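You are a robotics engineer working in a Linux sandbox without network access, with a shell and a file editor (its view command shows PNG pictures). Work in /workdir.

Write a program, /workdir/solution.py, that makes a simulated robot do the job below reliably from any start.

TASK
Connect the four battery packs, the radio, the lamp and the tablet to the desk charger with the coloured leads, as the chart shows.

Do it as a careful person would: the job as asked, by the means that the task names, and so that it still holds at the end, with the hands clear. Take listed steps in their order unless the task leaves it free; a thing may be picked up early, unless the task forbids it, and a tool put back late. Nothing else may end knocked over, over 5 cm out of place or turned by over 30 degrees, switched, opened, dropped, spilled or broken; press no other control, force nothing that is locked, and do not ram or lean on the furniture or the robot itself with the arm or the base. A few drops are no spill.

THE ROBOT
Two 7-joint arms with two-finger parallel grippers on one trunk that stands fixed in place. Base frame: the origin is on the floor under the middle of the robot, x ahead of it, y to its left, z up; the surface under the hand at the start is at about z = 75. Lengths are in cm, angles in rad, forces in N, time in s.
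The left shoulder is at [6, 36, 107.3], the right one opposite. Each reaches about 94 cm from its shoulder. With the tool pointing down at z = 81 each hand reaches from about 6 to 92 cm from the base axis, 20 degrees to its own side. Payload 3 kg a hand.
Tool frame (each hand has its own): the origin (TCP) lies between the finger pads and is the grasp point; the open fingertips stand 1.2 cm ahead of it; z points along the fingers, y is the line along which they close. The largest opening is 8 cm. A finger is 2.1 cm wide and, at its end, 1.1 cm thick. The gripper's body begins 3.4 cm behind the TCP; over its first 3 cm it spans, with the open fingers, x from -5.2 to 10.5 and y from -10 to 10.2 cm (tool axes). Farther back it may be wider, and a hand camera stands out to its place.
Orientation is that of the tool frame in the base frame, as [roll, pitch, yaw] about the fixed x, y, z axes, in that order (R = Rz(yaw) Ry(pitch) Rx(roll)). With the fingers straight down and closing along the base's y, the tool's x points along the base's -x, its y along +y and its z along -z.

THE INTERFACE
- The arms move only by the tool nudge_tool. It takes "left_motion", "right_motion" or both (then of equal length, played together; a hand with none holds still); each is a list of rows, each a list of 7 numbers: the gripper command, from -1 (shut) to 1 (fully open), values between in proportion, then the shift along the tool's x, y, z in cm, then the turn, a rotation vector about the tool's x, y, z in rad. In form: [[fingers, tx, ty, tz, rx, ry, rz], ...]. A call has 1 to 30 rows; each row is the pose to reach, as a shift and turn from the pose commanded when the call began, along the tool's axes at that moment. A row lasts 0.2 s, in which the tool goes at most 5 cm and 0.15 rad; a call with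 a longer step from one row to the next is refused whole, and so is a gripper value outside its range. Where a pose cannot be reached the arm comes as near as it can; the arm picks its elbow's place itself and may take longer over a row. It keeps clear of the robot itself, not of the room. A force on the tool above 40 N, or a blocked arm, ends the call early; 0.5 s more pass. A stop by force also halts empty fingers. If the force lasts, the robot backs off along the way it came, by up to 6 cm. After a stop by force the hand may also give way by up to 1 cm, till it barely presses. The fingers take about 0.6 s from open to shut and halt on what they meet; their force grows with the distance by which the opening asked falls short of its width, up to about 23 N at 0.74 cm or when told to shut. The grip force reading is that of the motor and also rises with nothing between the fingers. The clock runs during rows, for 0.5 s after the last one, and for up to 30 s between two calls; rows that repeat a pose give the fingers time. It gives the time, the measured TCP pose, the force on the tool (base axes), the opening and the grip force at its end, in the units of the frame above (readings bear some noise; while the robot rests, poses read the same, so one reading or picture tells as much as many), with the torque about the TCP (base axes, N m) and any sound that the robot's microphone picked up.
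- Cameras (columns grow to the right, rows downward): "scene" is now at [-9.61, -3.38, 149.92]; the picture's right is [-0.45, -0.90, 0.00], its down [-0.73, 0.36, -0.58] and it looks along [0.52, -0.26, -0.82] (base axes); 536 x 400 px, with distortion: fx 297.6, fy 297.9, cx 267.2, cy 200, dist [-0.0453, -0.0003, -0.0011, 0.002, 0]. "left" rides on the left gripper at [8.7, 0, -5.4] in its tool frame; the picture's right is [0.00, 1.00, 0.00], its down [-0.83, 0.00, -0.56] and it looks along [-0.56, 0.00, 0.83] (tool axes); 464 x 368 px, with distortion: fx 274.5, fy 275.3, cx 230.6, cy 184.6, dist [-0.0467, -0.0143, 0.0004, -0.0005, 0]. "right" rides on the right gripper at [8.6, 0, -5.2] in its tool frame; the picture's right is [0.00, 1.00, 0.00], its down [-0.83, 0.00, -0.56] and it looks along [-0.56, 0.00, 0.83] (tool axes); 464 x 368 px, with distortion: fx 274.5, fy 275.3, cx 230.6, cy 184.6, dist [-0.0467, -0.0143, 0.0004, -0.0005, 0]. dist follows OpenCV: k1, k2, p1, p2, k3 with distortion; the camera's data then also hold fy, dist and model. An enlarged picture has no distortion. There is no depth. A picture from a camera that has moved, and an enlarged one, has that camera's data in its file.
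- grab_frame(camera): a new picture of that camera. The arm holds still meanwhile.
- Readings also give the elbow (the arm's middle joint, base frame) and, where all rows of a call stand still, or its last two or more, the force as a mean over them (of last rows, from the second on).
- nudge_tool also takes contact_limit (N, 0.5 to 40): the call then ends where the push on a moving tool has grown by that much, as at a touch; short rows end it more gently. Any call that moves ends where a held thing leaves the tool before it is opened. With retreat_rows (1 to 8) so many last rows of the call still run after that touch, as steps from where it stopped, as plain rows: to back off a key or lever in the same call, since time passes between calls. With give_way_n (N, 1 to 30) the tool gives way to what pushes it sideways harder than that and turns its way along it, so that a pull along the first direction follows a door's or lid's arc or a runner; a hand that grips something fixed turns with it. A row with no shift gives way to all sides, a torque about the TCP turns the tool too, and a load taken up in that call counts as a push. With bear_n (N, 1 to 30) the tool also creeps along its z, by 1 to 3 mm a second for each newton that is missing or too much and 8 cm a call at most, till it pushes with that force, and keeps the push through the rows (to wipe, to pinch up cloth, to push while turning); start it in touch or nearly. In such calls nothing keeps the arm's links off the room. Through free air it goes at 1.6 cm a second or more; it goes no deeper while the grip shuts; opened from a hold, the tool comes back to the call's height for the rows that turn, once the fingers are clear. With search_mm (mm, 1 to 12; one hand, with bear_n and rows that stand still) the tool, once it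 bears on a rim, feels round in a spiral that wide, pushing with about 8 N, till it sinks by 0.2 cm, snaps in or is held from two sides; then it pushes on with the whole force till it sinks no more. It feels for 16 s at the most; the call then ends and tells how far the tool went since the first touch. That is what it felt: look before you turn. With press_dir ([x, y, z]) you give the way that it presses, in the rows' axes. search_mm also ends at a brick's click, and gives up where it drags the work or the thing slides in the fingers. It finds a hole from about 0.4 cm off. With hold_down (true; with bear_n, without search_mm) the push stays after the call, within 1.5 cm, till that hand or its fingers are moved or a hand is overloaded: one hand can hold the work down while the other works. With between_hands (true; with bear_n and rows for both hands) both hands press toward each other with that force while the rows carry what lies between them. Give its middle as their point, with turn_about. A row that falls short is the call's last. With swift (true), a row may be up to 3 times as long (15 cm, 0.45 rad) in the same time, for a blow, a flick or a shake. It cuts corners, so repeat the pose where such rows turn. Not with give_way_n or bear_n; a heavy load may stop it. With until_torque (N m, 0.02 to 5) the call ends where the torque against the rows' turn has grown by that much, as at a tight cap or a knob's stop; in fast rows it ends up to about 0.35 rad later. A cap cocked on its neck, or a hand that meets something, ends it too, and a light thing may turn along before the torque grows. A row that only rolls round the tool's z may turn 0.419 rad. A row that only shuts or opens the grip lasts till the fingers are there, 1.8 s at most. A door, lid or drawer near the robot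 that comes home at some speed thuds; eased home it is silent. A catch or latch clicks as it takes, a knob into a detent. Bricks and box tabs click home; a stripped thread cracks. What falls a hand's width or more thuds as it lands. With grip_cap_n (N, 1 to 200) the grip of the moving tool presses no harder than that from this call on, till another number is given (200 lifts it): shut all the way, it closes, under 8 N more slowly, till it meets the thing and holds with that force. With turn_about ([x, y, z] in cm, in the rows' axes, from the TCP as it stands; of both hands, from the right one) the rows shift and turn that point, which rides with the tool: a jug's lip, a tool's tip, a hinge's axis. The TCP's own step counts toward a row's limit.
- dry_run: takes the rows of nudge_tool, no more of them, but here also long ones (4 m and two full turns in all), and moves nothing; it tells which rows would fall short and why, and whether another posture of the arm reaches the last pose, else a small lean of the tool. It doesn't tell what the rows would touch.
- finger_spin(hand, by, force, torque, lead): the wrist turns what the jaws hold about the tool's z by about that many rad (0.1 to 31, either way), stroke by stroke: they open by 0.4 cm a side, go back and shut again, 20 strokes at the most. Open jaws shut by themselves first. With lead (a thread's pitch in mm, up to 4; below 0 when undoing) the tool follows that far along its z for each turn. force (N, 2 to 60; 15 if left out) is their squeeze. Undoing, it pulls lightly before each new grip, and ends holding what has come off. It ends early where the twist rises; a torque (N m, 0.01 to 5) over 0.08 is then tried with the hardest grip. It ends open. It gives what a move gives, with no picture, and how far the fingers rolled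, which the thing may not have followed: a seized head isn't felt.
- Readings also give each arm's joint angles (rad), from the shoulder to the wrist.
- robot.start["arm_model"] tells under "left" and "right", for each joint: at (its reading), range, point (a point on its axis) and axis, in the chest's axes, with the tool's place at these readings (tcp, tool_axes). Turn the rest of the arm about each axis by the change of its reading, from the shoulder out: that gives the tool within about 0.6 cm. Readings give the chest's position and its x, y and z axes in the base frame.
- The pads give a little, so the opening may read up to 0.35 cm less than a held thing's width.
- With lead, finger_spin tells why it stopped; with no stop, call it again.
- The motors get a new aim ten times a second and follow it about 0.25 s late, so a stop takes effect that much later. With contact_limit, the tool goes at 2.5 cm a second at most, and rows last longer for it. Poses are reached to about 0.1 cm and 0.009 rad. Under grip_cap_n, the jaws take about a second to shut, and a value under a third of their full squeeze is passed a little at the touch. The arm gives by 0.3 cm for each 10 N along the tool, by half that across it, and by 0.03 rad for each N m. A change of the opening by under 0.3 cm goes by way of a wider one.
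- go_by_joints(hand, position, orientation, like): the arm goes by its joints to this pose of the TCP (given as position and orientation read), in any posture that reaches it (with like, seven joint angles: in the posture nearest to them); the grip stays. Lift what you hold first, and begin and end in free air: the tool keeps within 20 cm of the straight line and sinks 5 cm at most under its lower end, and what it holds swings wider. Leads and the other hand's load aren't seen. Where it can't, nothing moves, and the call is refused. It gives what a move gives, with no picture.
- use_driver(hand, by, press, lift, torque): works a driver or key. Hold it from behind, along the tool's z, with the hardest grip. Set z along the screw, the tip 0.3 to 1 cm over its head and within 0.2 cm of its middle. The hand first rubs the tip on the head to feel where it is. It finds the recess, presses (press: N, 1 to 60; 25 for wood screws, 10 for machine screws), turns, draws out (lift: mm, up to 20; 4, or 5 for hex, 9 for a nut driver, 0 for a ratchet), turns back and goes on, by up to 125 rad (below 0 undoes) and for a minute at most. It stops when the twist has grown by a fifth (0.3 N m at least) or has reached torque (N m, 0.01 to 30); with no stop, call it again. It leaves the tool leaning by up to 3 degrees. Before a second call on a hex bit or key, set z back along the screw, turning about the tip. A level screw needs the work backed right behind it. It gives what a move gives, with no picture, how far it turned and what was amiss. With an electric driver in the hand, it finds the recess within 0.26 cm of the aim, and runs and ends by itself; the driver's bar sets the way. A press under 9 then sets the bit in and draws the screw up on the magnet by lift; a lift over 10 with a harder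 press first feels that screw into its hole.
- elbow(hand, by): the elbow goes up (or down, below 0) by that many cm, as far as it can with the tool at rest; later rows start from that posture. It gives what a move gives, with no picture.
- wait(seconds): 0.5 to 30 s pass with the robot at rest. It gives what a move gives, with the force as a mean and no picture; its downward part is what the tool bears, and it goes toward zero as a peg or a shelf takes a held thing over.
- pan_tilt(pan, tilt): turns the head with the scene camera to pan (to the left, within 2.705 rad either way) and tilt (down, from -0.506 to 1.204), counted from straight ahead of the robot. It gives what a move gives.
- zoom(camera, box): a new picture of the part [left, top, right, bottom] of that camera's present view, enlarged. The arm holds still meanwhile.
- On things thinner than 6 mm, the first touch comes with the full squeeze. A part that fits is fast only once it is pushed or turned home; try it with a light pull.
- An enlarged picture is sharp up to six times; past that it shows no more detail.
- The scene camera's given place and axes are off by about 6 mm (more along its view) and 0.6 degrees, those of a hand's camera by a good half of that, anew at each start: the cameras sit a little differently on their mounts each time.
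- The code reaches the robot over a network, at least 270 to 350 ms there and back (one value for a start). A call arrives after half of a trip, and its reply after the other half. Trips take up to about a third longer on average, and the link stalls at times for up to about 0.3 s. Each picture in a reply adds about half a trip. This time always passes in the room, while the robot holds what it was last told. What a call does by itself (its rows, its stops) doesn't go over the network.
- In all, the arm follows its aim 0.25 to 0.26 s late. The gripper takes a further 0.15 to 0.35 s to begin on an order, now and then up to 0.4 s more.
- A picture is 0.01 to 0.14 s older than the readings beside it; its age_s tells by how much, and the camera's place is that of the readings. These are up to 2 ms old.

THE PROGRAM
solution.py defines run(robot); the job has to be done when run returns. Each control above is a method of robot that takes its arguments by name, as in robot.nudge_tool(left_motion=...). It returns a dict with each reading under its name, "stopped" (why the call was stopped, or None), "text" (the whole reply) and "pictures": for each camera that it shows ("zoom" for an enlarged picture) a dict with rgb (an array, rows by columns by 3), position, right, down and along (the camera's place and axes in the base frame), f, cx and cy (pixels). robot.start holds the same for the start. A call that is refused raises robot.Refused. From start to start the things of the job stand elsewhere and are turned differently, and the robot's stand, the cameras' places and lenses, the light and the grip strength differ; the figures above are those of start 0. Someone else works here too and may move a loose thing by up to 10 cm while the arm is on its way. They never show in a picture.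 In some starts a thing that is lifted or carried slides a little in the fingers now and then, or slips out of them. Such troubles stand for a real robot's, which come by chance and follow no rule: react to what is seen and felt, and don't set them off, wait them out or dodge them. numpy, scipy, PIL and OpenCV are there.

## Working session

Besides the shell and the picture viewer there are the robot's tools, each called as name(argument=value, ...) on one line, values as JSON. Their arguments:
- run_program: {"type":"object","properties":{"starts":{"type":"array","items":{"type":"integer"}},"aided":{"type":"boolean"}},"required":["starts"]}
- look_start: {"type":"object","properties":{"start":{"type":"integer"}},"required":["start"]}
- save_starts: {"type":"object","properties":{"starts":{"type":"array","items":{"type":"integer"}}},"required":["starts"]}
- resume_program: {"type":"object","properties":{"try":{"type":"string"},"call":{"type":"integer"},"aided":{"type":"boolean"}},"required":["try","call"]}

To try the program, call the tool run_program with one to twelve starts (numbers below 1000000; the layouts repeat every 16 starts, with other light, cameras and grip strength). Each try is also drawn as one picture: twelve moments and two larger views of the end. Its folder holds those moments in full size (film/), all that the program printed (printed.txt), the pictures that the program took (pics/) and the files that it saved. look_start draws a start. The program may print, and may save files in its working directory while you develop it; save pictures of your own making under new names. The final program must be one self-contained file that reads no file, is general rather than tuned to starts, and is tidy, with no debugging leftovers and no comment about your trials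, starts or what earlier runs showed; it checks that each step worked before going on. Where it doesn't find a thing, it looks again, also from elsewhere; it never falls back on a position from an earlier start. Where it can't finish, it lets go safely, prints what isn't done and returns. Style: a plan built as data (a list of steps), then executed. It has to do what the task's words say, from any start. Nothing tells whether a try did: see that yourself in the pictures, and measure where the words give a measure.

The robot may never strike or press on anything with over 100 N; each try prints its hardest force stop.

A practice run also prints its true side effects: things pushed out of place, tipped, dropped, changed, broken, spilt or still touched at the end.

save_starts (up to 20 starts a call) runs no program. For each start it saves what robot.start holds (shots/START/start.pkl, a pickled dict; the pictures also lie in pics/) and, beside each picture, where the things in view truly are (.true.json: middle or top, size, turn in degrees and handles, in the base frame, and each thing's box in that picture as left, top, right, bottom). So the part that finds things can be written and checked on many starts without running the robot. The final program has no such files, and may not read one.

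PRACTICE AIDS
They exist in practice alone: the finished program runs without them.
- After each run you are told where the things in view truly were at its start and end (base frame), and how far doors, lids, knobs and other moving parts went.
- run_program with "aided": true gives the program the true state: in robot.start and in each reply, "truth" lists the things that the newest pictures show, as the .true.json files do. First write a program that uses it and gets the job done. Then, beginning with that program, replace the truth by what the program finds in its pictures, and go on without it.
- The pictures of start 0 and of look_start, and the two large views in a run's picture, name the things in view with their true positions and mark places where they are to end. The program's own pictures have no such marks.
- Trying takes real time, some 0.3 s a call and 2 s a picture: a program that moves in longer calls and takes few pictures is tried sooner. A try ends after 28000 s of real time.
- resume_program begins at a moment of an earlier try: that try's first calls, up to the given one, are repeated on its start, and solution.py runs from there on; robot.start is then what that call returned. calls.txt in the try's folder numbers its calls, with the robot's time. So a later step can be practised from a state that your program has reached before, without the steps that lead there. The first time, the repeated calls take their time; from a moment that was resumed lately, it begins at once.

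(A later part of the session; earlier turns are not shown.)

```bash
cd /workdir && cat src/30_plugs.py src/40_desk.py
```

```text
# ---------------------------------------------------------------- plugs

# length, width and height of the body, length of the metal tip
PLUG_SIZES = {"round": (2.4, 1.1, 1.1, 0.9), "flat": (2.3, 1.6, 0.9, 0.95), "small": (2.3, 1.3, 0.9, 0.7),
              "cable": (2.8, 0.4, 0.4, 0.0)}
BOOT_LENGTH, CABLE_RADIUS, BODY_ROUNDING = 0.95, 0.2, 0.2
MAP_STEP = 0.1

# how far a plug's pose may be off before a picture: along, aside, up, roll, pitch, yaw
LYING = np.array([1.0, 1.0, 0.1, 0.06, 0.05, 0.5])
LEANING = np.array([1.0, 1.0, 0.5, 0.4, 0.2, 0.5])
HELD = np.array([0.25, 0.04, 0.4, 0.02, 0.2, 0.02])
SEATED = np.array([0.6, 0.1, 0.05, 0.03, 0.03, 0.05])


class Plug:
    """A plug's pose: `front` is the middle of its body's front, the first of its `axes` points along the tip.

    `spin` turns the body of a round plug about its tip, which makes no difference to the socket.
    """

    def __init__(self, colour, kind, front, axes, spin=0.0):
        self.colour, self.kind, self.front, self.axes, self.spin, self.match = colour, kind, front, axes, spin, 0.0
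        self.length, self.width, self.height, self.tip = PLUG_SIZES[kind]
        self.yaw, self.roll = np.arctan2(axes[1, 0], axes[0, 0]), -np.arctan2(axes[2, 1], axes[2, 2])
        self.middle, self.tilted = self.point(-self.length / 2), kind != "round" and abs(self.roll) > 0.2
    def __repr__(self):  #DBG
        return f"{self.colour} {self.kind} {self.front} ypr {Rotation.from_matrix(self.axes).as_euler('ZYX')} m{self.match:.2f}"  #DBG

    def point(self, along):
        return self.front + along * self.axes[:, 0]

    def at(self, front, axes):
        return Plug(self.colour, self.kind, front, axes, self.spin)

    def moved(self, by):
        return self.at(self.front + self.axes @ by[:3], self.axes @ Rotation.from_rotvec(by[3:]).as_matrix())

    def seen_from(self, position, rotation):
        """The plug in the frame of a hand with this pose."""
        return self.at((self.front - position) @ rotation, rotation.T @ self.axes)

    def carried_by(self, position, rotation):
        """A held plug in the base frame, for this pose of the hand."""
        return self.at(position + rotation @ self.front, rotation @ self.axes)

    def hand_pose(self, front, axes):
        """The pose of the hand that puts a held plug there."""
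        rotation = axes @ self.axes.T
        return front - rotation @ self.front, rotation

    def corners(self, margin=0.0):
        half = np.array([self.length, self.width, self.height]) / 2 + margin
        return self.middle + grid(*np.outer(half, [-1, 1])).reshape(-1, 3) @ (self.axes @ turning(0, self.spin)).T

    def parts(self):
        """Body, boot and the cable's beginning, each as the points of a convex core and a radius around it."""
        ring = np.roll(heading(np.arange(8) * np.pi / 4), 1, -1) @ self.axes.T
        rear, end = self.point(-self.length), self.point(-self.length - BOOT_LENGTH)
        return [(self.corners(-BODY_ROUNDING), BODY_ROUNDING), (np.r_[rear + 0.38 * ring, end + 0.26 * ring], 0.0),
                (np.array([end, end - self.axes[:, 0]]), CABLE_RADIUS)]


def level(yaw=0.0, pitch=0.0, roll=0.0):
    """The axes of a plug that was level and pointed ahead, after the hand has turned it by these angles."""
    return attitude(yaw, pitch, roll) @ attitude().T


def hull_distance(points, corners):
    """Signed distance of plane points from the convex hull of `corners`."""
    start = corners[cv2.convexHull(corners.astype(np.float32), returnPoints=False)[:, 0]]
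    ex, ey = (np.roll(start, -1, 0) - start).T[..., None]
    dx, dy = points[:, 0] - start[:, :1], points[:, 1] - start[:, 1:]
    along = np.clip((dx * ex + dy * ey) / (ex * ex + ey * ey + 1e-9), 0, 1)
    distance = np.sqrt(((dx - along * ex) ** 2 + (dy - along * ey) ** 2).min(0))
    side = dx * ey - dy * ex
    return np.where((side < 0).all(0) | (side > 0).all(0), -distance, distance)


class Outline:
    """What a picture shows within `reach` of a plug, on a plane through it that faces the camera."""

    STEP = 0.06

    def __init__(self, view, plug, reach):
        self.eye, self.centre = view.position, plug.middle
        self.sight = (self.centre - self.eye) / np.linalg.norm(self.centre - self.eye)
        across = np.cross(view.axes[:, 1], self.sight)
        across /= np.linalg.norm(across)
        self.plane = np.array([across, np.cross(self.sight, across)])
        solid = np.concatenate([self.flatten(core)[0] for core, _ in plug.parts()[:2]])
        spans = [np.arange(low - reach - 0.2, high + reach + 0.2, self.STEP) for low, high in zip(solid.min(0), solid.max(0))]
        flat = np.stack(np.meshgrid(*spans, indexing="ij"), -1)
        own, seen = view.sample(self.centre + flat @ self.plane, view.masks[plug.colour])
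        hidden = view.sample(self.centre + flat @ self.plane, view.covered(plug.colour))[0]
        if plug.colour == "black":
            own = ndimage.grey_closing(own, 7)
        self.points, usable = flat.reshape(-1, 2), (seen & (hidden < 0.3)).ravel()
        distance = self.distance(plug, 2)
        self.visible = usable[distance < 0].mean()
        cable, scale = self.flatten(np.array([plug.point(-plug.length - BOOT_LENGTH - more) for more in (0.4, 2.5)]))
        usable &= (distance < reach) & ((hull_distance(self.points, cable) > 0.45 * scale) | (distance < -0.1))
        self.points, self.own = self.points[usable], own.ravel()[usable]

    def flatten(self, points):
        rays = points - self.eye
        scale = (self.centre - self.eye) @ self.sight / (rays @ self.sight)
        return rays @ self.plane.T * scale[:, None], scale.mean()

    def distance(self, plug, count=3):
        flat = [(*self.flatten(core), radius) for core, radius in plug.parts()[:count]]
        return np.min([hull_distance(self.points, core) - radius * scale for core, scale, radius in flat], 0)


def fit_plug(prior, views, spread):
    """The pose that matches the plug's outline in the pictures best; `spread` is how far `prior` may be off."""
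    by = np.zeros(6)
    for reach, softness in ((0.7, 0.16), (0.45, 0.09), (0.3, 0.06)):
        plug = prior.moved(by)
        outlines = [Outline(view, plug, reach) for view in views]
        if min(len(outline.own) for outline in outlines) < 80:
            return plug
        own = np.concatenate([outline.own for outline in outlines])
        distance, *nudged = [np.concatenate([outline.distance(pose) for outline in outlines])
                             for pose in [plug] + [prior.moved(by + nudge) for nudge in 0.02 * np.eye(6)]]
        slope, weight, change = (np.array(nudged) - distance).T / 0.02, 6 * softness, np.zeros(6)
        for _ in range(6):
            edge = np.tanh((distance + slope @ change) / softness)
            jacobian = slope * (0.5 * (edge * edge - 1) / softness)[:, None]
            change -= np.linalg.solve(weight * jacobian.T @ jacobian + np.diag(spread ** -2.0),
                                      weight * jacobian.T @ (0.5 - 0.5 * edge - own) + (by + change) / spread ** 2)
            change = np.clip(change, -reach, reach)
        by += change
    plug = prior.moved(by)
    overlaps = [np.array([0.5 - 0.5 * np.tanh(outline.distance(plug) / softness), outline.own]) for outline in outlines]
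    plug.match = min(pair.min(0).sum() / (pair.max(0).sum() + 1e-6) for pair in overlaps)
    plug.match *= min(1, 0.4 + max(outline.visible for outline in outlines))
    return plug


def plug_filters(yaw):
    """Averaging kernels for the two halves of a plug's body, its boot, and the places that it leaves free."""
    span = np.arange(-26, 27) * MAP_STEP
    x, y = np.meshgrid(span, span, indexing="ij")
    along, aside = x * np.cos(yaw) + y * np.sin(yaw), np.abs(y * np.cos(yaw) - x * np.sin(yaw))
    zones = ((0, 1.0, 0, 0.46), (-1.0, 0, 0, 0.46), (-2.5, -1.4, 0, 0.2), (1.6, 2.3, 0, 0.46), (-2.4, -1.7, 0.55, 0.9))
    masks = [(along > a) & (along <= b) & (aside >= c) & (aside < d) for a, b, c, d in zones]
    return [(mask / mask.sum()).astype(np.float32).ravel() for mask in masks]


PLUG_YAWS = np.arange(-18, 18) * np.pi / 18
PLUG_FILTERS = np.array([plug_filters(yaw) for yaw in PLUG_YAWS]).transpose(1, 2, 0)


def spot_plugs(view, colour, kinds, table):
    """What may be plugs of that colour on `table` (a grid MAP_STEP apart), each as {kind: its fit as that kind}."""
    own, seen = view.sample(table + 0.6 * UP, view.masks[colour])
    if colour == "black":
        own = ndimage.grey_closing(own, 4)
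    own = np.pad(own * seen, 26)
    filled = np.maximum(own, 0.5 * np.pad(view.sample(table + 0.6 * UP, view.covered(colour))[0] * seen, 26))
    solid = ndimage.uniform_filter(own, 9)[26:-26:2, 26:-26:2]
    spots = 2 * np.argwhere(solid > 0.45)[np.argsort(-solid[solid > 0.45])[:1200]]
    if not len(spots):
        return []
    own, filled = (np.array([image[i:i + 53, j:j + 53].ravel() for i, j in spots]) for image in (own, filled))
    front, rear, boot, ahead, beside = PLUG_FILTERS
    score = np.minimum(filled @ front, filled @ rear) + 0.4 * filled @ boot - 0.6 * own @ ahead - 0.5 * own @ beside
    found, tried = [], []
    for n in np.argsort(-score.max(1)):
        middle, yaw = table[tuple(spots[n])], PLUG_YAWS[score[n].argmax()]
        if score[n].max() < 0.7 or len(tried) == 4:
            break
        if all(np.linalg.norm(middle - other) > 1.1 for other in tried):
            tried.append(middle)
            guesses = [Plug(colour, kind, middle + heading(yaw) * 1.15 + UP * PLUG_SIZES[kind][2] / 2, level(yaw))
                       for kind in set(kinds)]
            found.append({guess.kind: fit_plug(guess, [view], LYING) for guess in guesses})
            log("      cand", round(float(score[n].max()), 2), list(found[-1].values()))  #DBG
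    return found


def best_plugs(spotted, kinds):
    """Of the spotted ones, the different plugs that match the kinds best; one for each kind, or None."""
    def worth(plugs):
        real = [plug for plug in plugs if plug]
        if any(np.linalg.norm(a.middle - b.middle) < 1.0 for a, b in itertools.combinations(real, 2)):
            return -1
        return sum(plug.match - 0.66 for plug in real)

    return max(itertools.product(*([None] + [fits[kind] for fits in spotted] for kind in kinds)), key=worth)
# ---------------------------------------------------------------- the desk

SHOULDER = np.array([6.0, -36.0, 107.3])
SOCKET_HEIGHT, CABLE_LENGTH, WALL_BESIDE_TABLET, WALL_BESIDE_PACKS = 3.6, 38.5, 8.9, 68.0

# first and last socket of a thing, how far it reaches beyond them, how far behind the faces it begins, its height
BLOCKS = (("pack 1", "pack 4", 2.0, 0.0, 7.2), ("port 1", "port C", 2.8, 0.0, 6.7), ("radio", "radio", 4.2, 0.0, 8.6),
          ("lamp", "lamp", 3.2, 0.0, 5.6), ("lamp", "lamp", 1.0, 0.3, 11.3), ("lamp", "lamp", 2.0, 0.6, 11.3),
          ("lamp", "lamp", 3.0, 1.2, 11.3), ("tablet", "tablet", 4.4, 0.0, 6.0),
          ("tablet", "tablet", 4.4, 1.7, 7.0), ("tablet", "tablet", 4.4, 3.2, 8.3), ("tablet", "tablet", 4.4, 4.5, 9.8),
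          ("pack 1", "tablet", 0.0, 11.0, 32.0))

# turns of a plug (yaw, pitch, roll) with which it still goes into its socket, the straightest first
LEANS = ((0, 0, 0), (0, 0.04, 0), (0, 0, -0.07), (-0.06, 0, 0.06), (-0.11, 0, 0.12), (-0.12, 0, 0.14),
         (0, 0.09, 0), (0, 0.04, -0.13))


def hand_hull():
    """Points on the gripper's body, its camera and the wrist, in the tool frame."""
    middle = ((1.6, 2.35), (2.45, 2.5), (3.45, 3.0), (4.25, 3.65), (5.2, 4.55), (5.2, 7.0))
    sides = ((1.6, 2.55), (2.5, 2.9), (3.3, 3.3), (4.3, 4.3), (4.6, 5.3), (4.6, 7.0))
    ends = ((1.6, 3.0), (2.5, 3.3), (3.25, 4.05), (4.0, 5.0), (4.0, 7.5))
    body = [(side * x, y, -back) for y in np.linspace(-9.6, 9.6, 17) for side in (1, -1)
            for x, back in (middle if abs(y) < 2.5 else sides if abs(y) < 7 else ends)]
    camera = [(x, y, -back) for x, back in ((8.0, 3.9), (10.4, 5.55), (10.4, 8.0)) for y in (-2.5, 0, 2.5)]
    wrist = [heading(np.arange(12) * np.pi / 6) * radius - back * UP for radius, back in ((6.0, 14), (7.5, 23))]
    return np.concatenate([body, camera, grid([-2, 2], [-10.2, 10.2], -9).reshape(-1, 3), *wrist])


HULL = hand_hull()


def hull_points(positions, rotations):
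    return positions[..., None, :] + HULL @ np.swapaxes(rotations, -1, -2)


def finger_points(positions, rotations, openings):
    """Points on the fingers, for one pose or for many."""
    finger = np.array([(x, y, z) for x in (-PAD_HALF_WIDTH, PAD_HALF_WIDTH)
                       for y, z in ((0, PAD_REACH), (FINGER_THICKNESS, PAD_REACH), (0, 0), (1.4, 0), (2.4, -1.6))])
    finger = finger + np.multiply.outer(openings, LEFT / 2)[..., None, :]
    return positions[..., None, :] + np.concatenate([finger, finger * (1, -1, 1)], -2) @ np.swapaxes(rotations, -1, -2)


def spare_reach(positions, rotations):
    """How much farther the arm could stretch."""
    along = rotations[..., 2]
    wrist = positions - 21.0 * along - SHOULDER
    ahead = (wrist * along).sum(-1)
    return 71.0 - np.hypot(np.sqrt((wrist * wrist).sum(-1) - ahead * ahead) - 8.8, ahead)


def spare_fold(positions, rotations):
    """How much closer to the shoulder the wrist could come."""
    return np.linalg.norm((positions - 21.0 * rotations[..., 2] - SHOULDER)[..., :2], axis=-1) - 19.5


class Desk:
    """The devices and the wall as the sockets place them, and what is plugged in."""

    def __init__(self, sockets):
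        self.sockets, self.plugged = sockets, {}
        self.face, _, height = np.median(list(sockets.values()), 0)
        self.top, self.wall = height - SOCKET_HEIGHT, sockets["tablet"][1] - WALL_BESIDE_TABLET
        self.edge = sockets["pack 1"][1] + 8.5
        self.table = grid(np.arange(self.face - 33, self.face - 0.4, MAP_STEP),
                          np.arange(self.wall + 0.2, self.edge, MAP_STEP), self.top)
        self.leads = {colour: np.zeros(self.table.shape[:2], np.float32) for colour in COLOURS}
        self.loops = {}
        self.blocks = [((self.face + behind, sockets[last][1] - beyond, 0),
                        (self.face + 40, sockets[first][1] + beyond, self.top + tall))
                       for first, last, beyond, behind, tall in BLOCKS]
        self.blocks.append(((-100, -200, 0), (200, self.wall, 300)))

    def room(self, positions, rotations, openings, plugs=True):
        """How far the hand stays from the devices, the wall and the plugs in their sockets."""
        points = np.concatenate([hull_points(positions, rotations), finger_points(positions, rotations, openings)], -2)
        blocks = list(self.blocks)
        for plug in self.plugged.values() if plugs else ():
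            corners = plug.corners()
            blocks.append(((corners[:, 0].min() - BOOT_LENGTH, corners[:, 1].min(), 0), corners.max(0)))
        points = np.moveaxis(points, -1, 0).astype(np.float32, order="C")
        room = np.inf
        for low, high in np.array(blocks, np.float32):
            x, y, z = (np.maximum(start - along, along - end) for along, start, end in zip(points, low, high))
            room = np.minimum(room, np.maximum(np.maximum(x, y), z).min(-1))
        return room

    def shapes(self):
        """The corners of boxes that hold the devices."""
        return [grid([low[0] - 0.5, low[0] + 8], [low[1] - 0.6, high[1] + 0.6], [self.top, high[2]]).reshape(-1, 3)
                for low, high in self.blocks[:-2]]

    def off_the_wall(self, position, rotation, margin=1.2):
        """The pose, shifted to the left if the hand would come closer to the wall."""
        return position + LEFT * max(0, self.wall + margin - hull_points(position, rotation)[:, 1].min()), rotation

    def way_in(self, held, socket):
        """The number of the first lean with which the hand can bring the held plug home, or None."""
        for number, lean in enumerate(LEANS):
            position, rotation = held.hand_pose(self.sockets[socket], level(*lean))
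            if self.room(position, rotation, held.width, plugs=False) > 0.2 and spare_reach(position, rotation) > 0:
                return number
        return None

    def around(self, place, reach):
        """The slices of the table's grid within `reach` of a place."""
        middle = (place[:2] - self.table[0, 0, :2]) / MAP_STEP
        return tuple(slice(int(np.clip(at - reach / MAP_STEP, 0, size - 2)), int(max(2, at + reach / MAP_STEP)))
                     for at, size in zip(middle, self.table.shape))

    def note_leads(self, view):
        """Takes over from a picture from above where the leads lie."""
        blocked, seen = view.sample(self.table + 0.3 * UP, view.blocked)
        seen &= blocked == 0
        pixels = view.project(self.table + 0.3 * UP).astype(np.float32)
        for colour, lead in self.leads.items():
            lead[seen] = cv2.remap(view.masks[colour], pixels, None, cv2.INTER_LINEAR)[seen]

    def cuts(self, colour):
        """A map of where this lead is seen cut in two, as by another one that lies on it."""
        pieces, count = ndimage.label(self.leads[colour] > (0.6 if colour == "black" else 0.35), np.ones((3, 3)))
        pieces *= (np.bincount(pieces.ravel()) > (130 if colour == "black" else 60))[pieces]
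        return ndimage.maximum_filter(pieces, 17) > ndimage.minimum_filter(np.where(pieces, pieces, count + 1), 17)

    def loop(self, sockets):
        """Points along a lead as it will lie when it is in both sockets."""
        ends = np.array([self.sockets[socket] for socket in sockets])
        half = abs(ends[0, 1] - ends[1, 1]) / 2
        depth = np.sqrt(max(9, 2 * (CABLE_LENGTH / np.pi) ** 2 - half ** 2))
        return ends.mean(0) - 3.3 * FORWARD - (depth, half, 0) * heading(np.linspace(-np.pi / 2, np.pi / 2, 40))

    def expect_loop(self, colour, sockets):
        line = np.round((self.loop(sockets) - self.table[0, 0])[:, 1::-1] / MAP_STEP).astype(np.int32)
        self.loops[colour] = cv2.polylines(np.zeros_like(self.leads[colour]), [line], False, 1.0, 4)

    def sweep(self, sockets, ys):
        """How far before the faces a lead in these sockets can come to lie, at these places along the row."""
        first, second = (self.sockets[socket][1] for socket in sockets)
        half = abs(first - second) / 2
        share = np.maximum(0, 1 - ((ys - (first + second) / 2) / (half + 4)) ** 2)
        return (share > 0) * (3.3 + np.sqrt(share * ((CABLE_LENGTH / 2) ** 2 - half ** 2 - SOCKET_HEIGHT ** 2)))

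    def intrusion(self, leads, points):
        """How far these points on the table lie within the loops of leads, each given by its sockets."""
        depth = np.max([np.zeros(points.shape[:-1]), *(self.sweep(sockets, points[..., 1]) for sockets in leads)], 0)
        return np.where(depth > 0, points[..., 0] - (self.face - depth), -np.inf)

    def look_up(self, image, points):
        """The values of a map of the table at these points."""
        at = np.round((points[..., :2] - self.table[0, 0, :2]) / MAP_STEP).astype(int)
        at = np.clip(at, 0, np.array(image.shape) - 1)
        return image[at[..., 0], at[..., 1]]

    def spots(self, depth, step):
        """Places on the table, clear of the devices and the wall, up to `depth` before the sockets."""
        return grid(np.arange(self.face - depth, self.face - 7, step), np.arange(self.wall + 11.5, self.edge - 4, step),
                    self.top).reshape(-1, 3)

    def crowding(self, colour, places):
        """How bad these places are for a plug: other leads lie or will lie there, or the hand has little room."""
        others = sum(lead + 0.5 * self.loops[other] for other, lead in self.leads.items() if other != colour)
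        crowd = ndimage.uniform_filter(others, (45, 45)) + 0.5 * ndimage.uniform_filter(others, (20, 20))
        return (60 * self.look_up(crowd, places) + 2 * np.maximum(0, self.wall + 13 - places[:, 1])
                + 1.5 * np.maximum(0, places[:, 0] - (self.face - 8)))

    def free_spot(self, colour, near, anchor):
        """A place for a plug in the open, near a place and not too far from the plug at `anchor`, if there is one."""
        spots = self.spots(23, 0.5)
        cost = self.crowding(colour, spots) + 0.25 * np.linalg.norm((spots - near)[:, :2], axis=1)
        if anchor is not None:
            cost += np.maximum(0, np.linalg.norm(spots - anchor, axis=1) - 0.7 * CABLE_LENGTH)
        return spots[cost.argmin()]

    def parking_spot(self, plug, leads, others):
        """A place behind a plug for it to wait, outside the loops of `leads` and apart from the `others`."""
        spots = self.spots(25, 0.5)
        cost = self.crowding(plug.colour, spots) + np.abs(spots - plug.middle) @ (0.15, 0.3, 0)
        cost += 3 * np.maximum(0, self.intrusion(leads, spots + 2.4 * FORWARD))
        cost += 0.5 * np.maximum(0, 3 - spare_fold(spots - 0.7 * FORWARD, attitude(0, 0.45)))
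        for other in others:
            apart = (spots - other.middle)[:, :2]
            if other.colour == plug.colour:
                cost += 1.5 * np.maximum(0, 4.5 - apart[:, 1] * np.sign(plug.middle[1] - other.middle[1]))
            else:
                cost += 2 * np.maximum(0, 4.5 - np.linalg.norm(apart, axis=1))
        return spots[cost.argmin()]
```

```bash
cd /workdir && cat src/45_grasp.py src/60_plan.py
```

```text
# ---------------------------------------------------------------- grasps

Grasp = namedtuple("Grasp", "position rotation opening cost")

WEAK_PATCH, FIRM_PATCH, REGRASP_COST, HOPELESS, OVER_CABLES, OVER_TABLE = 0.25, 0.42, 2.5, 9.0, 0.45, 0.1

# spare opening and the hand's shift to the left; the wide ones sweep a plug away from the wall as they shut
JAWS = ((0.55, 0), (1.2, 0), (1.2, 0.3), (1.2, -0.3), (2.0, 0.6), (2.0, -0.6), (3.4, 1.3), (4.8, 2.0), (6.2, 2.7))


def choices(turns, pitches, rolls, backs, lifts):
    """Rows of: turn against the plug, pitch, roll, TCP behind the plug's front, fingertips' lift, and JAWS."""
    return np.array([(*hold, *jaws) for *hold, jaws in itertools.product(turns, pitches, rolls, backs, lifts, JAWS)])


PLUG_CHOICES = choices(np.linspace(-0.6, 0.6, 9), (0, 0.2, 0.35, 0.48, 0.55), (0, 0.08, -0.08, 0.15, -0.15, 0.28, -0.28),
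                       (1.0, 1.85, 2.05, 2.3), (0, OVER_CABLES))
CABLE_CHOICES = choices(np.linspace(-0.8, 0.8, 9), (0, 0.15, 0.3), (0,), (1.4,), (0,))


def tip_depth(pitch):
    """How far the fingertips' lowest corner is below the TCP."""
    return PAD_HALF_WIDTH * np.abs(np.sin(pitch)) + PAD_REACH * np.cos(pitch)


def patch(held):
    """The area in which each pad touches the held plug."""
    steps = (np.arange(20) + 0.5) / 20
    side = held.front + grid(-steps * held.length, 0, (steps - 0.5) * held.height) @ held.axes.T
    return np.mean((np.abs(side[..., 0]) < PAD_HALF_WIDTH) & (np.abs(side[..., 2]) < PAD_REACH)) * held.length * held.height


def clutter(desk, plug):
    """Maps of what is in the fingers' way: cables low enough to pass over, and what stands higher."""
    low, high = np.zeros((2, *desk.table.shape[:2]), np.float32)
    part = desk.around(plug.middle, 10)
    along, aside, _ = np.moveaxis((desk.table[part] - plug.front) @ level(plug.yaw), -1, 0)
    fringe = (np.abs(aside) < plug.width / 2 + 0.3) & (along < 1.2) & (along > -4.2)
    body = (np.abs(aside) < plug.width / 2 - 0.15) & (along < -0.15) & (along > 0.15 - plug.length)
    for colour, lead in desk.leads.items():
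        itself = fringe if colour == plug.colour else fringe & ~body & (colour == "black")
        lead = np.clip(2 * lead[part] - 0.5, 0, 1) * ~itself
        low[part] = np.maximum(low[part], lead)
        high[part] = np.maximum(high[part], ndimage.grey_dilation(np.maximum(ndimage.grey_opening(lead, 7), lead * body), 3))
    for seated in desk.plugged.values():
        offset = desk.table[part] - seated.front
        high[part] = np.maximum(high[part], 4 * ((np.abs(offset[..., 1]) < 0.6) & (offset[..., 0] > -8)))
    return low, high


def hand_poses(desk, plug, rows):
    """The hand's positions, rotations and openings for these choices."""
    turn, pitch, roll, back, lift, spare, aside = rows.T
    yaw, grip = plug.yaw + turn, plug.point(-1.4)
    openings = plug.width + spare + 2.0 * np.abs(np.sin(turn)) + plug.height * np.abs(np.sin(roll - plug.roll)) / 2
    lowest = desk.top + OVER_TABLE + lift + tip_depth(pitch) + (openings / 2 + FINGER_THICKNESS) * np.abs(np.sin(roll))
    heights = np.maximum(lowest, grip[2] - plug.height / 2 + tip_depth(pitch) - 0.2)
    sideways = aside + (heights - grip[2]) * np.tan(roll)
    positions = grip - (back - 1.4)[:, None] * heading(yaw) + sideways[:, None] * heading(yaw + np.pi / 2)
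    positions[:, 2] = heights
    return positions, attitude(yaw, pitch, roll), openings


def cheapest(desk, plug, rows, cost):
    """The best of the choices that leave the hand room, once what is in the fingers' way is counted; or None."""
    turn, pitch, roll, back, lift, spare, aside = rows.T
    positions, rotations, openings = hand_poses(desk, plug, rows)
    tilt, fold = np.clip(plug.roll, -0.3, 0.3) * plug.tilted, spare_fold(positions, rotations)
    raised = lift + (plug.width + 1.5 + 2 * np.maximum(0, aside * np.sign(roll))) * np.abs(roll) - 5 * np.maximum(0, tilt * roll)
    possible = (openings <= 8) & (np.abs(plug.yaw + turn) < 2.2) & (raised <= max(0, plug.height - 0.4)) & (fold > 0)
    cost = np.where(possible, cost + 1.5 * np.abs(turn) + 4 * turn ** 2 + 6 * np.abs(roll - tilt) + lift
                    + 0.3 * np.abs(spare - 1.2) + 0.4 * (spare < 1) + 0.3 * np.abs(aside) + 0.3 * np.maximum(0, 4 - fold), np.inf)
    low, high = clutter(desk, plug)
    x, y = grid(np.linspace(-1, 1, 9) * PAD_HALF_WIDTH, np.linspace(-1, 1, 25), 0).reshape(-1, 3).T[:2]
    best, order = None, np.argsort(cost)
    for some in np.split(order, np.arange(250, len(order), 250)):
        bound = best.cost if best else HOPELESS
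        if cost[some[0]] > bound:
            break
        hull = hull_points(positions[some], rotations[some]).min(1)
        keep = (hull[:, 2] > desk.top + 0.4) & (hull[:, 1] > desk.wall + 0.45) & (spare_reach(positions[some], rotations[some]) > 0)
        some, close = some[keep], hull[keep, 2] < desk.top + 1.3
        span = openings[some, None] / 2 + FINGER_THICKNESS + 0.15
        tips = np.stack(np.broadcast_arrays(x, y * span, PAD_REACH), -1) @ rotations[some].transpose(0, 2, 1) + positions[some, None]
        above = tips[..., 2] - desk.top
        in_the_way = desk.look_up(low, tips) * np.where(above < OVER_CABLES + 0.05, 1, 0.1) + 2 * desk.look_up(high, tips) * (above < 1.5)
        total = cost[some] + 0.4 * close + 16 * span[:, 0] * in_the_way.mean(1)
        some, total = some[total < bound], total[total < bound]
        if len(some):
            total[desk.room(positions[some], rotations[some], openings[some]) < 0.3] = np.inf
            if np.isfinite(total.min()):
                n = some[total.argmin()]
                best = Grasp(positions[n], rotations[n], openings[n], total.min())
                chosen = rows[n]  #DBG
    log("    grasp", plug, (chosen.round(2).tolist(), round(float(best.cost), 2)) if best else None)  #DBG
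    return best


@functools.cache
def hold_costs(desk, kind, socket, tilted):
    """For each of PLUG_CHOICES, how badly the plug would then sit in the fingers for this socket, if there is one."""
    plug = Plug(None, kind, np.zeros(3), np.eye(3))
    _, pitch, roll, back, lift, _, _ = PLUG_CHOICES.T
    holds, which = np.unique(np.c_[pitch, back, lift + np.abs(roll) * (0.5 if tilted else plug.width + 1.5) / 2], axis=0, return_inverse=True)
    extra = []
    for tilt, behind, above in holds:
        front = np.array([behind, 0, plug.height / 2 - tip_depth(tilt) - OVER_TABLE - above])
        held = plug.at(front, np.eye(3)).seen_from(np.zeros(3), attitude(0, tilt))
        area = patch(held)
        lean = None if area < FIRM_PATCH + 0.05 else desk.way_in(held, socket) if socket else 0
        extra.append(np.inf if area < WEAK_PATCH else REGRASP_COST if lean is None else 0.15 * lean)
    return np.array(extra)[which.ravel()] + 0.8 * np.abs(pitch - (0.35 if socket else 0.2)) + 0.5 * np.abs(back - 1.85)


def plan_grasp(desk, plug, socket, misses=0):
    """The best way to take a plug for this socket, or None; after a miss the choice is varied."""
    cost = hold_costs(desk, plug.kind, socket, plug.tilted).copy()
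    chance = np.random.default_rng(misses)
    for column in PLUG_CHOICES.T if misses else ():
        values, which = np.unique(column, return_inverse=True)
        cost += 0.5 * chance.random(len(values))[which]
    return cheapest(desk, plug, PLUG_CHOICES, cost)


def cable_pieces(desk, plug):
    """Follows the cable from a plug; gives its pieces, each with its distance from the plug's middle."""
    lead = ndimage.gaussian_filter(desk.leads[plug.colour], 1.5)
    point, yaw = plug.point(-plug.length - BOOT_LENGTH) * (1, 1, 0) + (desk.top + CABLE_RADIUS) * UP, plug.yaw
    for step in range(1, 21):
        yaws = yaw + np.linspace(-0.5, 0.5, 21)
        score = desk.look_up(lead, point - np.multiply.outer((0.5, 1, 1.5), heading(yaws))).mean(0) - 0.1 * np.abs(yaws - yaw)
        if score.max() < 0.08:
            return
        yaw = yaws[score.argmax()]
        point = point - heading(yaw)
        facing = np.arctan(np.tan(yaw))
        yield step + plug.length / 2 + BOOT_LENGTH, yaw, Plug(plug.colour, "cable", point + 1.4 * heading(facing), level(facing))


def plan_drag(desk, plug, anchor):
    """Where to pinch a plug's cable, and the hand's poses that then draw the plug into the open; or None."""
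    pinches = [(cheapest(desk, piece, CABLE_CHOICES, 2 * CABLE_CHOICES[:, 1] + 0.2 * distance), distance, yaw)
               for distance, yaw, piece in cable_pieces(desk, plug)]
    pinches = [pinch for pinch in pinches if pinch[0]]
    ends = desk.spots(29, 2.0)
    for grasp, distance, yaw in sorted(pinches, key=lambda pinch: pinch[0].cost)[:3]:
        toward = (plug.middle - ends) * (1, 1, 0)
        far, yaws = np.linalg.norm(toward, axis=1), np.arctan2(toward[:, 1], toward[:, 0])
        cost = desk.crowding(plug.colour, ends + distance * heading(yaws)) + 0.1 * far + 5 * np.maximum(0, np.abs(yaws) - 1)
        cost[far < distance + 3.5] = np.inf
        if anchor is not None:
            cost[np.linalg.norm(ends - anchor, axis=1) > CABLE_LENGTH - distance] = np.inf
        start = grasp.position + 1.2 * UP, grasp.rotation
        facing = np.arctan2(-grasp.rotation[0, 1], grasp.rotation[1, 1])
        for n in np.argsort(cost)[:min(40, np.isfinite(cost).sum())]:
            turned = np.clip(facing + np.angle(np.exp(1j * (yaws[n] - yaw))), -1.5, 1.5)
            poses = [start] + poses_along(start, [(np.r_[ends[n, :2], start[0][2]], attitude(turned))], 1.0)
            if desk.room(*map(np.array, zip(*poses)), np.zeros(len(poses))).min() > 0.3:
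                log("    drag", distance, grasp.position, "->", ends[n], round(float(turned), 2), round(float(cost[n]), 1))  #DBG
                return grasp, poses, plug.at(ends[n] + (distance + plug.length / 2) * heading(yaws[n]), level(yaws[n]))
    return None


def left_lying(plug, anchor):
    """Roughly how a plug will lie once the other end of its lead is at `anchor`."""
    apart = plug.middle[1] - anchor[1]
    share = np.clip((abs(apart) - 10) / 22, 0, 1)
    yaw = (1 - share) * plug.yaw + share * np.copysign(1.35, apart)
    return plug.at(plug.middle + heading(yaw) * plug.length / 2, level(yaw))
# ---------------------------------------------------------------- the plan

Step = namedtuple("Step", "action socket", defaults=(None,))
ROUNDS = 3


def order_ends(worker, colour):
    """The lead's two sockets in the order that disturbs its other end least; round plugs may swap sockets."""
    desk, lying = worker.desk, worker.lying
    sockets = worker.loose(colour)
    if sum(socket in lying for socket in sockets) < 2:
        return sorted(sockets, key=lambda socket: socket not in lying)
    plugs = [lying[socket] for socket in sockets]
    options = []
    for pairing in (plugs, plugs[::-1]) if plugs[0].kind == "round" else (plugs,):
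        for (first, plug), (second, other) in itertools.permutations(zip(sockets, pairing)):
            goal = desk.sockets[first]
            before, between, after = plug.middle[1] - other.middle[1], goal[1] - other.middle[1], goal[1] - desk.sockets[second][1]
            cost = 2 * (before * between < 0) + 0.7 * (between * after < 0) + max(0, abs(between) - 15) / 6
            cost += 3 * (before * between < 0 and between * after < 0)
            cost += (abs(between) < 3) * (6 if other.middle[0] > desk.face - 8 else 1.5)
            grasps = plan_grasp(desk, plug, first), plan_grasp(desk, left_lying(other, goal), second)
            cost += (grasps[0].cost if grasps[0] else 50) + (grasps[1].cost if grasps[1] else 5)
            options.append((cost, {first: plug, second: other}))
    log("ENDS", colour, [(round(float(c), 1), [(s, round(float(p.middle[1]), 1)) for s, p in o.items()]) for c, o in options])  #DBG
    best = min(options, key=lambda option: option[0])[1]
    lying.update(best)
    return list(best)


def hindrance(worker, earlier, later):
    """How much harder it is to take up a lead that lies under a later one."""
    desk = worker.desk
    cost = min(3, np.sum(desk.cuts(earlier) & (desk.leads[later] > 0.6)) / 12)
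    for plug in filter(None, map(worker.lying.get, worker.loose(earlier))):
        zone = plug.front + grid(np.linspace(-3, 0.5, 15), np.linspace(-1.8, 1.8, 19), 0) @ plug.axes.T
        cost += 10 * desk.look_up(desk.leads[later], zone).mean()
    return cost


def order_leads(worker):
    """The open leads in the order in which the fewest plugs have to make way for the others' loops."""
    colours = worker.open_leads()
    pairs = list(itertools.permutations(colours, 2))
    hindrances = {pair: hindrance(worker, *pair) for pair in pairs}
    depths = {(earlier, socket): worker.in_the_way(socket, [worker.sockets_for(earlier)])
              for earlier, later in pairs for socket in worker.loose(later)}
    sockets = {colour: worker.loose(colour) for colour in colours}

    def cost(order):
        retreats = [max(depths[earlier, socket] for earlier in order[:number])
                    for number, colour in enumerate(order) if number for socket in sockets[colour]]
        return sum(1 + retreat / 6 for retreat in retreats if retreat > 0) + sum(map(hindrances.get, itertools.combinations(order, 2)))

    order = min(itertools.permutations(colours), key=cost)
    log("ORDER", order, round(float(cost(order)), 1), {p: round(float(hindrances[p]), 1) for p in itertools.combinations(order, 2) if hindrances[p] > 0.3})  #DBG
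    return order


def plan_parking(worker):
    """A step for each plug that would get under the loop of an earlier lead; the farthest back go first."""
    sockets = [socket for colour in worker.order for socket in worker.loose(colour)
               if worker.in_the_way(socket, worker.leads_before(colour)) > 0]
    sockets.sort(key=lambda socket: worker.lying[socket].middle[0])
    log("PARK", [(s, worker.colour_of[s], round(float(worker.in_the_way(s, worker.leads_before(worker.colour_of[s]))), 1)) for s in sockets])  #DBG
    return [Step(Worker.park, socket) for socket in sockets]


def plan_leads(worker):
    """A step for each open socket, lead by lead, and a last look at them all."""
    plan = [Step(Worker.plug_in, socket) for colour in worker.order for socket in order_ends(worker, colour)]
    log("PLAN", [s.socket for s in plan])  #DBG
    return plan + [Step(Worker.inspect)]


def execute(worker, plan):
    for step in plan:
        try:
            step.action(worker, *filter(None, [step.socket]))
        except Trouble as trouble:
            print(f"{step.socket or step.action.__name__}: {trouble}")
            log("GAVE UP", step, trouble)  #DBG


def run(robot):
    worker = Worker(robot)
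    try:
        worker.make_room()
        worker.survey()
        for _ in range(ROUNDS):
            if worker.open_leads():
                worker.find_plugs()
                worker.order = order_leads(worker)
                execute(worker, plan_parking(worker))
                execute(worker, plan_leads(worker))
    except (Trouble, robot.Refused) as trouble:
        print("Stopped:", trouble)
        log(traceback.format_exc())  #DBG
    worker.withdraw()
    missing = [socket for socket in PLUG_FOR if not worker.desk or socket not in worker.desk.plugged]
    print("Not connected: " + ", ".join(missing) if missing else "All leads are connected.")
    log("END", missing)  #DBG
```

```bash
cd /workdir && sed -n 1,260p src/50_job.py
```

```text
# ---------------------------------------------------------------- the work

# where the sockets are looked at from: place along the row from the packs' middle, yaw, pitch, roll
STATIONS = ((0, 0, -0.1, 0), (-2, 0.5, 0.4, -0.25), (1, -0.2, 0.35, 0), (-10, -0.6, 0.1, 0.2), (-20, 0, 0.45, 0),
            (-23, 0.7, 0.1, -0.2), (-30, -0.7, 0.1, 0.25), (-42, -0.3, 0.35, 0.1), (-38, 0.3, 0.3, 0.2),
            (-50, -0.1, 0.4, 0.15), (-52, -0.6, 0.1, 0), (-54, -0.3, 0.2, 0.25))
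MORE_STATIONS = ((-54, -0.2, 0.45, 0.25), (-46, 0, 0.2, 0.1), (-36, -0.2, 0.45, 0), (-26, 0.2, 0.3, 0),
                 (-16, -0.2, 0.3, 0), (-4, 0, 0.45, 0), (1, 0.2, 0.3, -0.1))
OVERVIEWS = ((42, -15, 112), (50, 0, 114), (36, 0, 110), (55, -15, 116))
HOVER, CARRY_HEIGHT, TOW_PULL, TRIES = 4.5, 8.0, 14.0, 6
UPRIGHT = attitude(0, -0.1)


class Blocked(Trouble):
    """No grasp reaches the plug where it lies."""


class Lost(Trouble):
    """The plug isn't in any picture."""


def within_reach(position, rotation):
    """The pose, drawn toward the shoulder if the arm would be stretched."""
    toward = (SHOULDER - position) * (1, 1, 0)
    return position + toward / np.linalg.norm(toward) * 1.2 * max(0, 2.5 - spare_reach(position, rotation)), rotation


class Worker:
    """Does the steps of the plan with the right hand."""

    def __init__(self, robot):
        self.robot, self.hand = robot, Hand(robot, "right")
        self.desk = self.tint = self.held = None
        self.colour_of, self.partner, self.lying, self.order = {}, {}, {}, ()

    # ---- getting to know the desk

    def make_room(self):
        """Takes the left hand out of the way."""
        left = Hand(self.robot, "left")
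        left.move((np.array([38, left.position[1], 110]), attitude()), [30, 48, 108], step=4)

    def survey(self):
        """Finds the sockets and reads the chart."""
        for place in OVERVIEWS:
            self.hand.move((place, attitude()))
            packs = find_packs(self.hand.picture())
            if packs is not None and self.find_sockets(packs):
                return self.read_chart()
        raise Trouble("the sockets weren't found")

    def find_sockets(self, packs):
        hand, views = self.hand, []
        face, middle, height = packs + SOCKET_HEIGHT * UP
        hand.arm.wall = middle - WALL_BESIDE_PACKS
        hand.reach(hand.aim, (np.array([face - 14, middle - 4, height + 20]), attitude(0, 0.2)))
        for stations in (STATIONS, MORE_STATIONS):
            for along, *angles in stations:
                target = np.array([face, middle + along, height])
                pose = within_reach(*pose_to_see(target - 1.4 * UP, 19, attitude(*angles)))
                with contextlib.suppress(Awkward):
                    hand.reach(hand.aim, pose, then=[(pose[0] + 4 * LEFT, UPRIGHT)])
                    views.append(hand.picture(target, 22))
            for band, scatter in ((2.0, 1.5), (1.0, 0.4), (1.0, 0.25)):
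                sightings = [s for view in views
                             for s in spot_sockets(view, face, (middle - 66, middle + 10), (height - band, height + band))]
                groups = group_sightings(sightings, scatter) if sightings else []
                if len(groups) < 6:
                    break
                hand.mount, places = calibrate(groups, hand.mount)
                face, _, height = np.median(places, 0)
                for view in views:
                    view.set_mount(hand.mount)
            else:
                sockets = name_sockets(groups, places)
                if sockets:
                    self.desk = Desk(sockets)
                    hand.arm.wall = self.desk.wall
                    log("DESK", hand.mount, self.desk.face, self.desk.top, places.T); keep("desk", (hand.mount, sockets))  #DBG
                    return True
        hand.shift(15 * UP)
        return False

    def read_chart(self):
        for back, aside, pitch in ((30, 0, 0.5), (28, 6, 0.45), (32, -6, 0.55), (34, -12, 0.5), (34, 12, 0.5), (24, 0, 0.35)):
            middle = self.desk.sockets["port A"] + (18, aside - 1, 15)
            self.travel(middle + (-back, 0, 22), attitude(0, pitch), opening=8)
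            chart = read_chart(self.hand.picture(middle, 54), middle)
            log("CHART", chart)  #DBG
            if chart:
                for colour, (port, device) in chart.items():
                    self.colour_of.update({port: colour, device: colour})
                    self.partner.update({port: device, device: port})
                    self.desk.expect_loop(colour, (port, device))
                return
        raise Trouble("the chart couldn't be read")

    # ---- moving and looking

    def upright(self, position):
        """A pose near this place, in the open and with the wrist well bent, from which the arm can go anywhere."""
        x, y, z = position
        x = np.clip(x, SHOULDER[0] + 28, self.desk.face - 13)
        return self.desk.off_the_wall(np.array([x, y, max(z, self.desk.top + CARRY_HEIGHT)]), UPRIGHT)

    def travel(self, position, rotation, step=3.0, then=(), **options):
        """Up, across and down again, clear of the devices and the wall; true if the hand got there."""
        hand = self.hand
        if angle_between(hand.aim[1], UPRIGHT) > 0.3 or hand.arm.slack(hand.joints) < 0.3:
            try:
                if not self.cross(self.upright(hand.aim[0]), step=step, **options):
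                    return False
            except Awkward:
                self.unwind()
        return self.cross((position, rotation), step=step, then=[*then, self.upright(position)], **options)

    def cross(self, goal, step, **options):
        hand, desk = self.hand, self.desk
        for z in desk.top + CARRY_HEIGHT + np.arange(0, 19, 3):
            ends = [(np.array([*at[:2], max(at[2], z)]), turned) for at, turned in (hand.aim, goal)]
            across = [desk.off_the_wall(*pose) for pose in ends[:1] + poses_along(ends[0], ends[1:], step - 0.5)]
            if desk.room(*map(np.array, zip(*across)), np.full(len(across), hand.width)).min() > 0.8:
                break
        return hand.reach(*across, goal, step=step, **options)

    def unwind(self):
        """Rises, and goes by the joints to an easy posture from one that leads nowhere."""
        hand, desk = self.hand, self.desk
        log("UNWIND")  #DBG
        x, y, _ = self.upright(hand.aim[0])[0]
        hand.move(np.array([x, y, desk.top + 18]), step=2.0)
        pose = desk.off_the_wall(np.array([desk.face - 15, y, desk.top + 18]), UPRIGHT, 5.0)
        hand.go_by_joints(pose, hand.arm.easy_posture(pose, hand.joints))

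    def look(self, target=None, span=None, ignored=None):
        """A picture with its colours sorted, but not within the `ignored` hulls: the devices and their plugs."""
        view, desk = self.hand.picture(target, span), self.desk
        view.hidden += desk.shapes() + [plug.corners(0.2) for plug in desk.plugged.values()] if ignored is None else ignored
        table = desk.table[::5, ::5]
        if self.tint is None:
            shade, seen = view.sample(table)
            self.tint = np.median(shade[seen], 0)
            log("TINT", self.tint); keep("tint", self.tint)  #DBG
        return view.sort_colours(self.tint, table)

    def look_down(self, place, height, span=None):
        """A picture of the table around a place, from nearly straight above."""
        desk, rotation = self.desk, attitude(0, -0.25)
        eye = np.array([min(place[0] - 0.2 * height, desk.face - 12), place[1], desk.top + height])
        self.travel(*desk.off_the_wall(*within_reach(eye - rotation @ CAMERA_IN_TOOL, rotation)), opening=8)
        view = self.look(place if span else None, span)
        desk.note_leads(view)
        return view

    def sockets_for(self, colour):
        return [socket for socket, its in self.colour_of.items() if its == colour]

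    def loose(self, colour):
        """The sockets that still wait for a plug of this colour."""
        return [socket for socket in self.sockets_for(colour) if socket not in self.desk.plugged]

    def leads_before(self, colour):
        """The sockets of each lead that is connected before this one."""
        return [self.sockets_for(other) for other in COLOURS if other not in self.order[self.order.index(colour):]]

    def in_the_way(self, socket, leads):
        """How far the plug for this socket, or its cable near it, lies within the loops of these leads."""
        if socket not in self.lying:
            return -np.inf
        return self.desk.intrusion(leads, np.array([self.lying[socket].point(along) for along in (0.5, -4, -8)])).max()

    def open_leads(self):
        return [colour for colour in COLOURS if self.loose(colour)]

    def note_plugs(self, colour, spotted):
        """Keeps where the loose plugs of a lead lie; gives the sockets whose plugs were among the spotted."""
        sockets = self.loose(colour)
        plugs = best_plugs(spotted, [PLUG_FOR[socket] for socket in sockets])

        def strayed(order):
            return sum(np.linalg.norm(plug.middle - self.lying[socket].middle)
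                       for socket, plug in zip(sockets, order) if plug and socket in self.lying)

        if PLUG_FOR[sockets[0]] == "round":
            plugs = min(itertools.permutations(plugs), key=strayed)
        found = {socket: plug for socket, plug in zip(sockets, plugs) if plug}
        self.lying.update(found)
        log("  found", found)  #DBG
        return list(found)

    def scan(self, colours, closer=False):
        """Looks over the whole table for the loose plugs of these leads."""
        desk = self.desk
        height, rows, count = (24, (-8, -20), 4) if closer else (30, (-13,), 3)
        places = grid(desk.face + np.array(rows), np.linspace(desk.wall + 14, desk.edge - 14, count), desk.top).reshape(-1, 3)
        if abs(places[-1, 1] - self.hand.position[1]) < abs(places[0, 1] - self.hand.position[1]):
            places = places[::-1]
        spotted = {colour: [] for colour in colours}
        for place in places:
            view = self.look_down(place, height)
            for colour in colours:
                kinds = [PLUG_FOR[socket] for socket in self.loose(colour)]
                spotted[colour] += spot_plugs(view, colour, kinds, desk.table[:, desk.around(place, 21)[1]])
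        return [socket for colour in colours for socket in self.note_plugs(colour, spotted[colour])]

    def find_plugs(self):
        """Finds all loose plugs, with a closer look if one is missing."""
        colours = self.open_leads()
        if len(self.scan(colours)) < sum(len(self.loose(colour)) for colour in colours):
            self.scan(colours, closer=True)

    def locate(self, socket):
        """The plug for this socket in a fresh picture from above, and that picture."""
        colour, desk = self.colour_of[socket], self.desk
        kinds = [PLUG_FOR[its] for its in self.loose(colour)]
        for closer in (None, False, True):
            if closer is not None and socket not in self.scan([colour], closer):
                continue
            for _ in range(2 if socket in self.lying else 0):
                place = self.lying[socket].middle
                view = self.look_down(place, 24, 26)
                if socket not in self.note_plugs(colour, spot_plugs(view, colour, kinds, desk.table[desk.around(place, 14)])):
                    break
                if np.linalg.norm(self.lying[socket].middle - place) < 5:
                    return self.lying[socket], view
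        raise Lost("its plug wasn't found")

    # ---- handling a plug

    def pick(self, socket, goal, misses):
        """Takes the plug for this socket from the table, in a grip that suits the `goal` socket if there is one."""
        hand, desk = self.hand, self.desk
        plug, above = self.locate(socket)
        grasp = plan_grasp(desk, plug, goal, misses)
        if grasp is None:
            raise Blocked("the plug lies out of the hand's reach")
        self.hover(grasp)
        views = [above, self.look(plug.middle, 9)]
        lying, leaning = (fit_plug(plug, views, spread) for spread in (LYING, LEANING))
        closer = leaning if leaning.match > lying.match + 0.04 else lying
        log("    second look", lying, leaning)  #DBG
        if closer.match < 0.4:
            raise Trouble("the plug isn't where it was seen")
        if closer.match > 0.7:
            plug, grasp = closer, plan_grasp(desk, closer, goal, misses) or grasp
        on_edge = plug.kind == "round" and abs(leaning.roll) > 0.3
        self.close_on(grasp, plug.width, 0.37 if on_edge else 0.1)
        held = plug.seen_from(hand.position, hand.rotation)
        along = held.axes[:, 0] * (1, 0, 1) / np.hypot(*held.axes[::2, 0])
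        self.held = held.at(held.point(-1.4) * (1, 0, 1) + 1.4 * along, np.c_[along, LEFT, np.cross(along, LEFT)])
        self.held.spin = np.pi / 4 * (hand.width > plug.width + 0.1)
        back = max(0, plug.point(plug.tip)[0] - (desk.face - 4))
        hand.move(hand.aim[0] + 1.3 * UP, hand.aim[0] + (-back, 0, 1.8), step=0.5, rest=0, contact_limit=6)

    def hover(self, grasp, then=()):
        if not self.travel(grasp.position + HOVER * UP, grasp.rotation, opening=grasp.opening, then=[grasp.position, *then]):
            raise Trouble("the hand didn't get over the plug")

    def close_on(self, grasp, width, excess=0.1):
        """Comes down around a plug or cable of that width and shuts the fingers; it lines itself up with them."""
```

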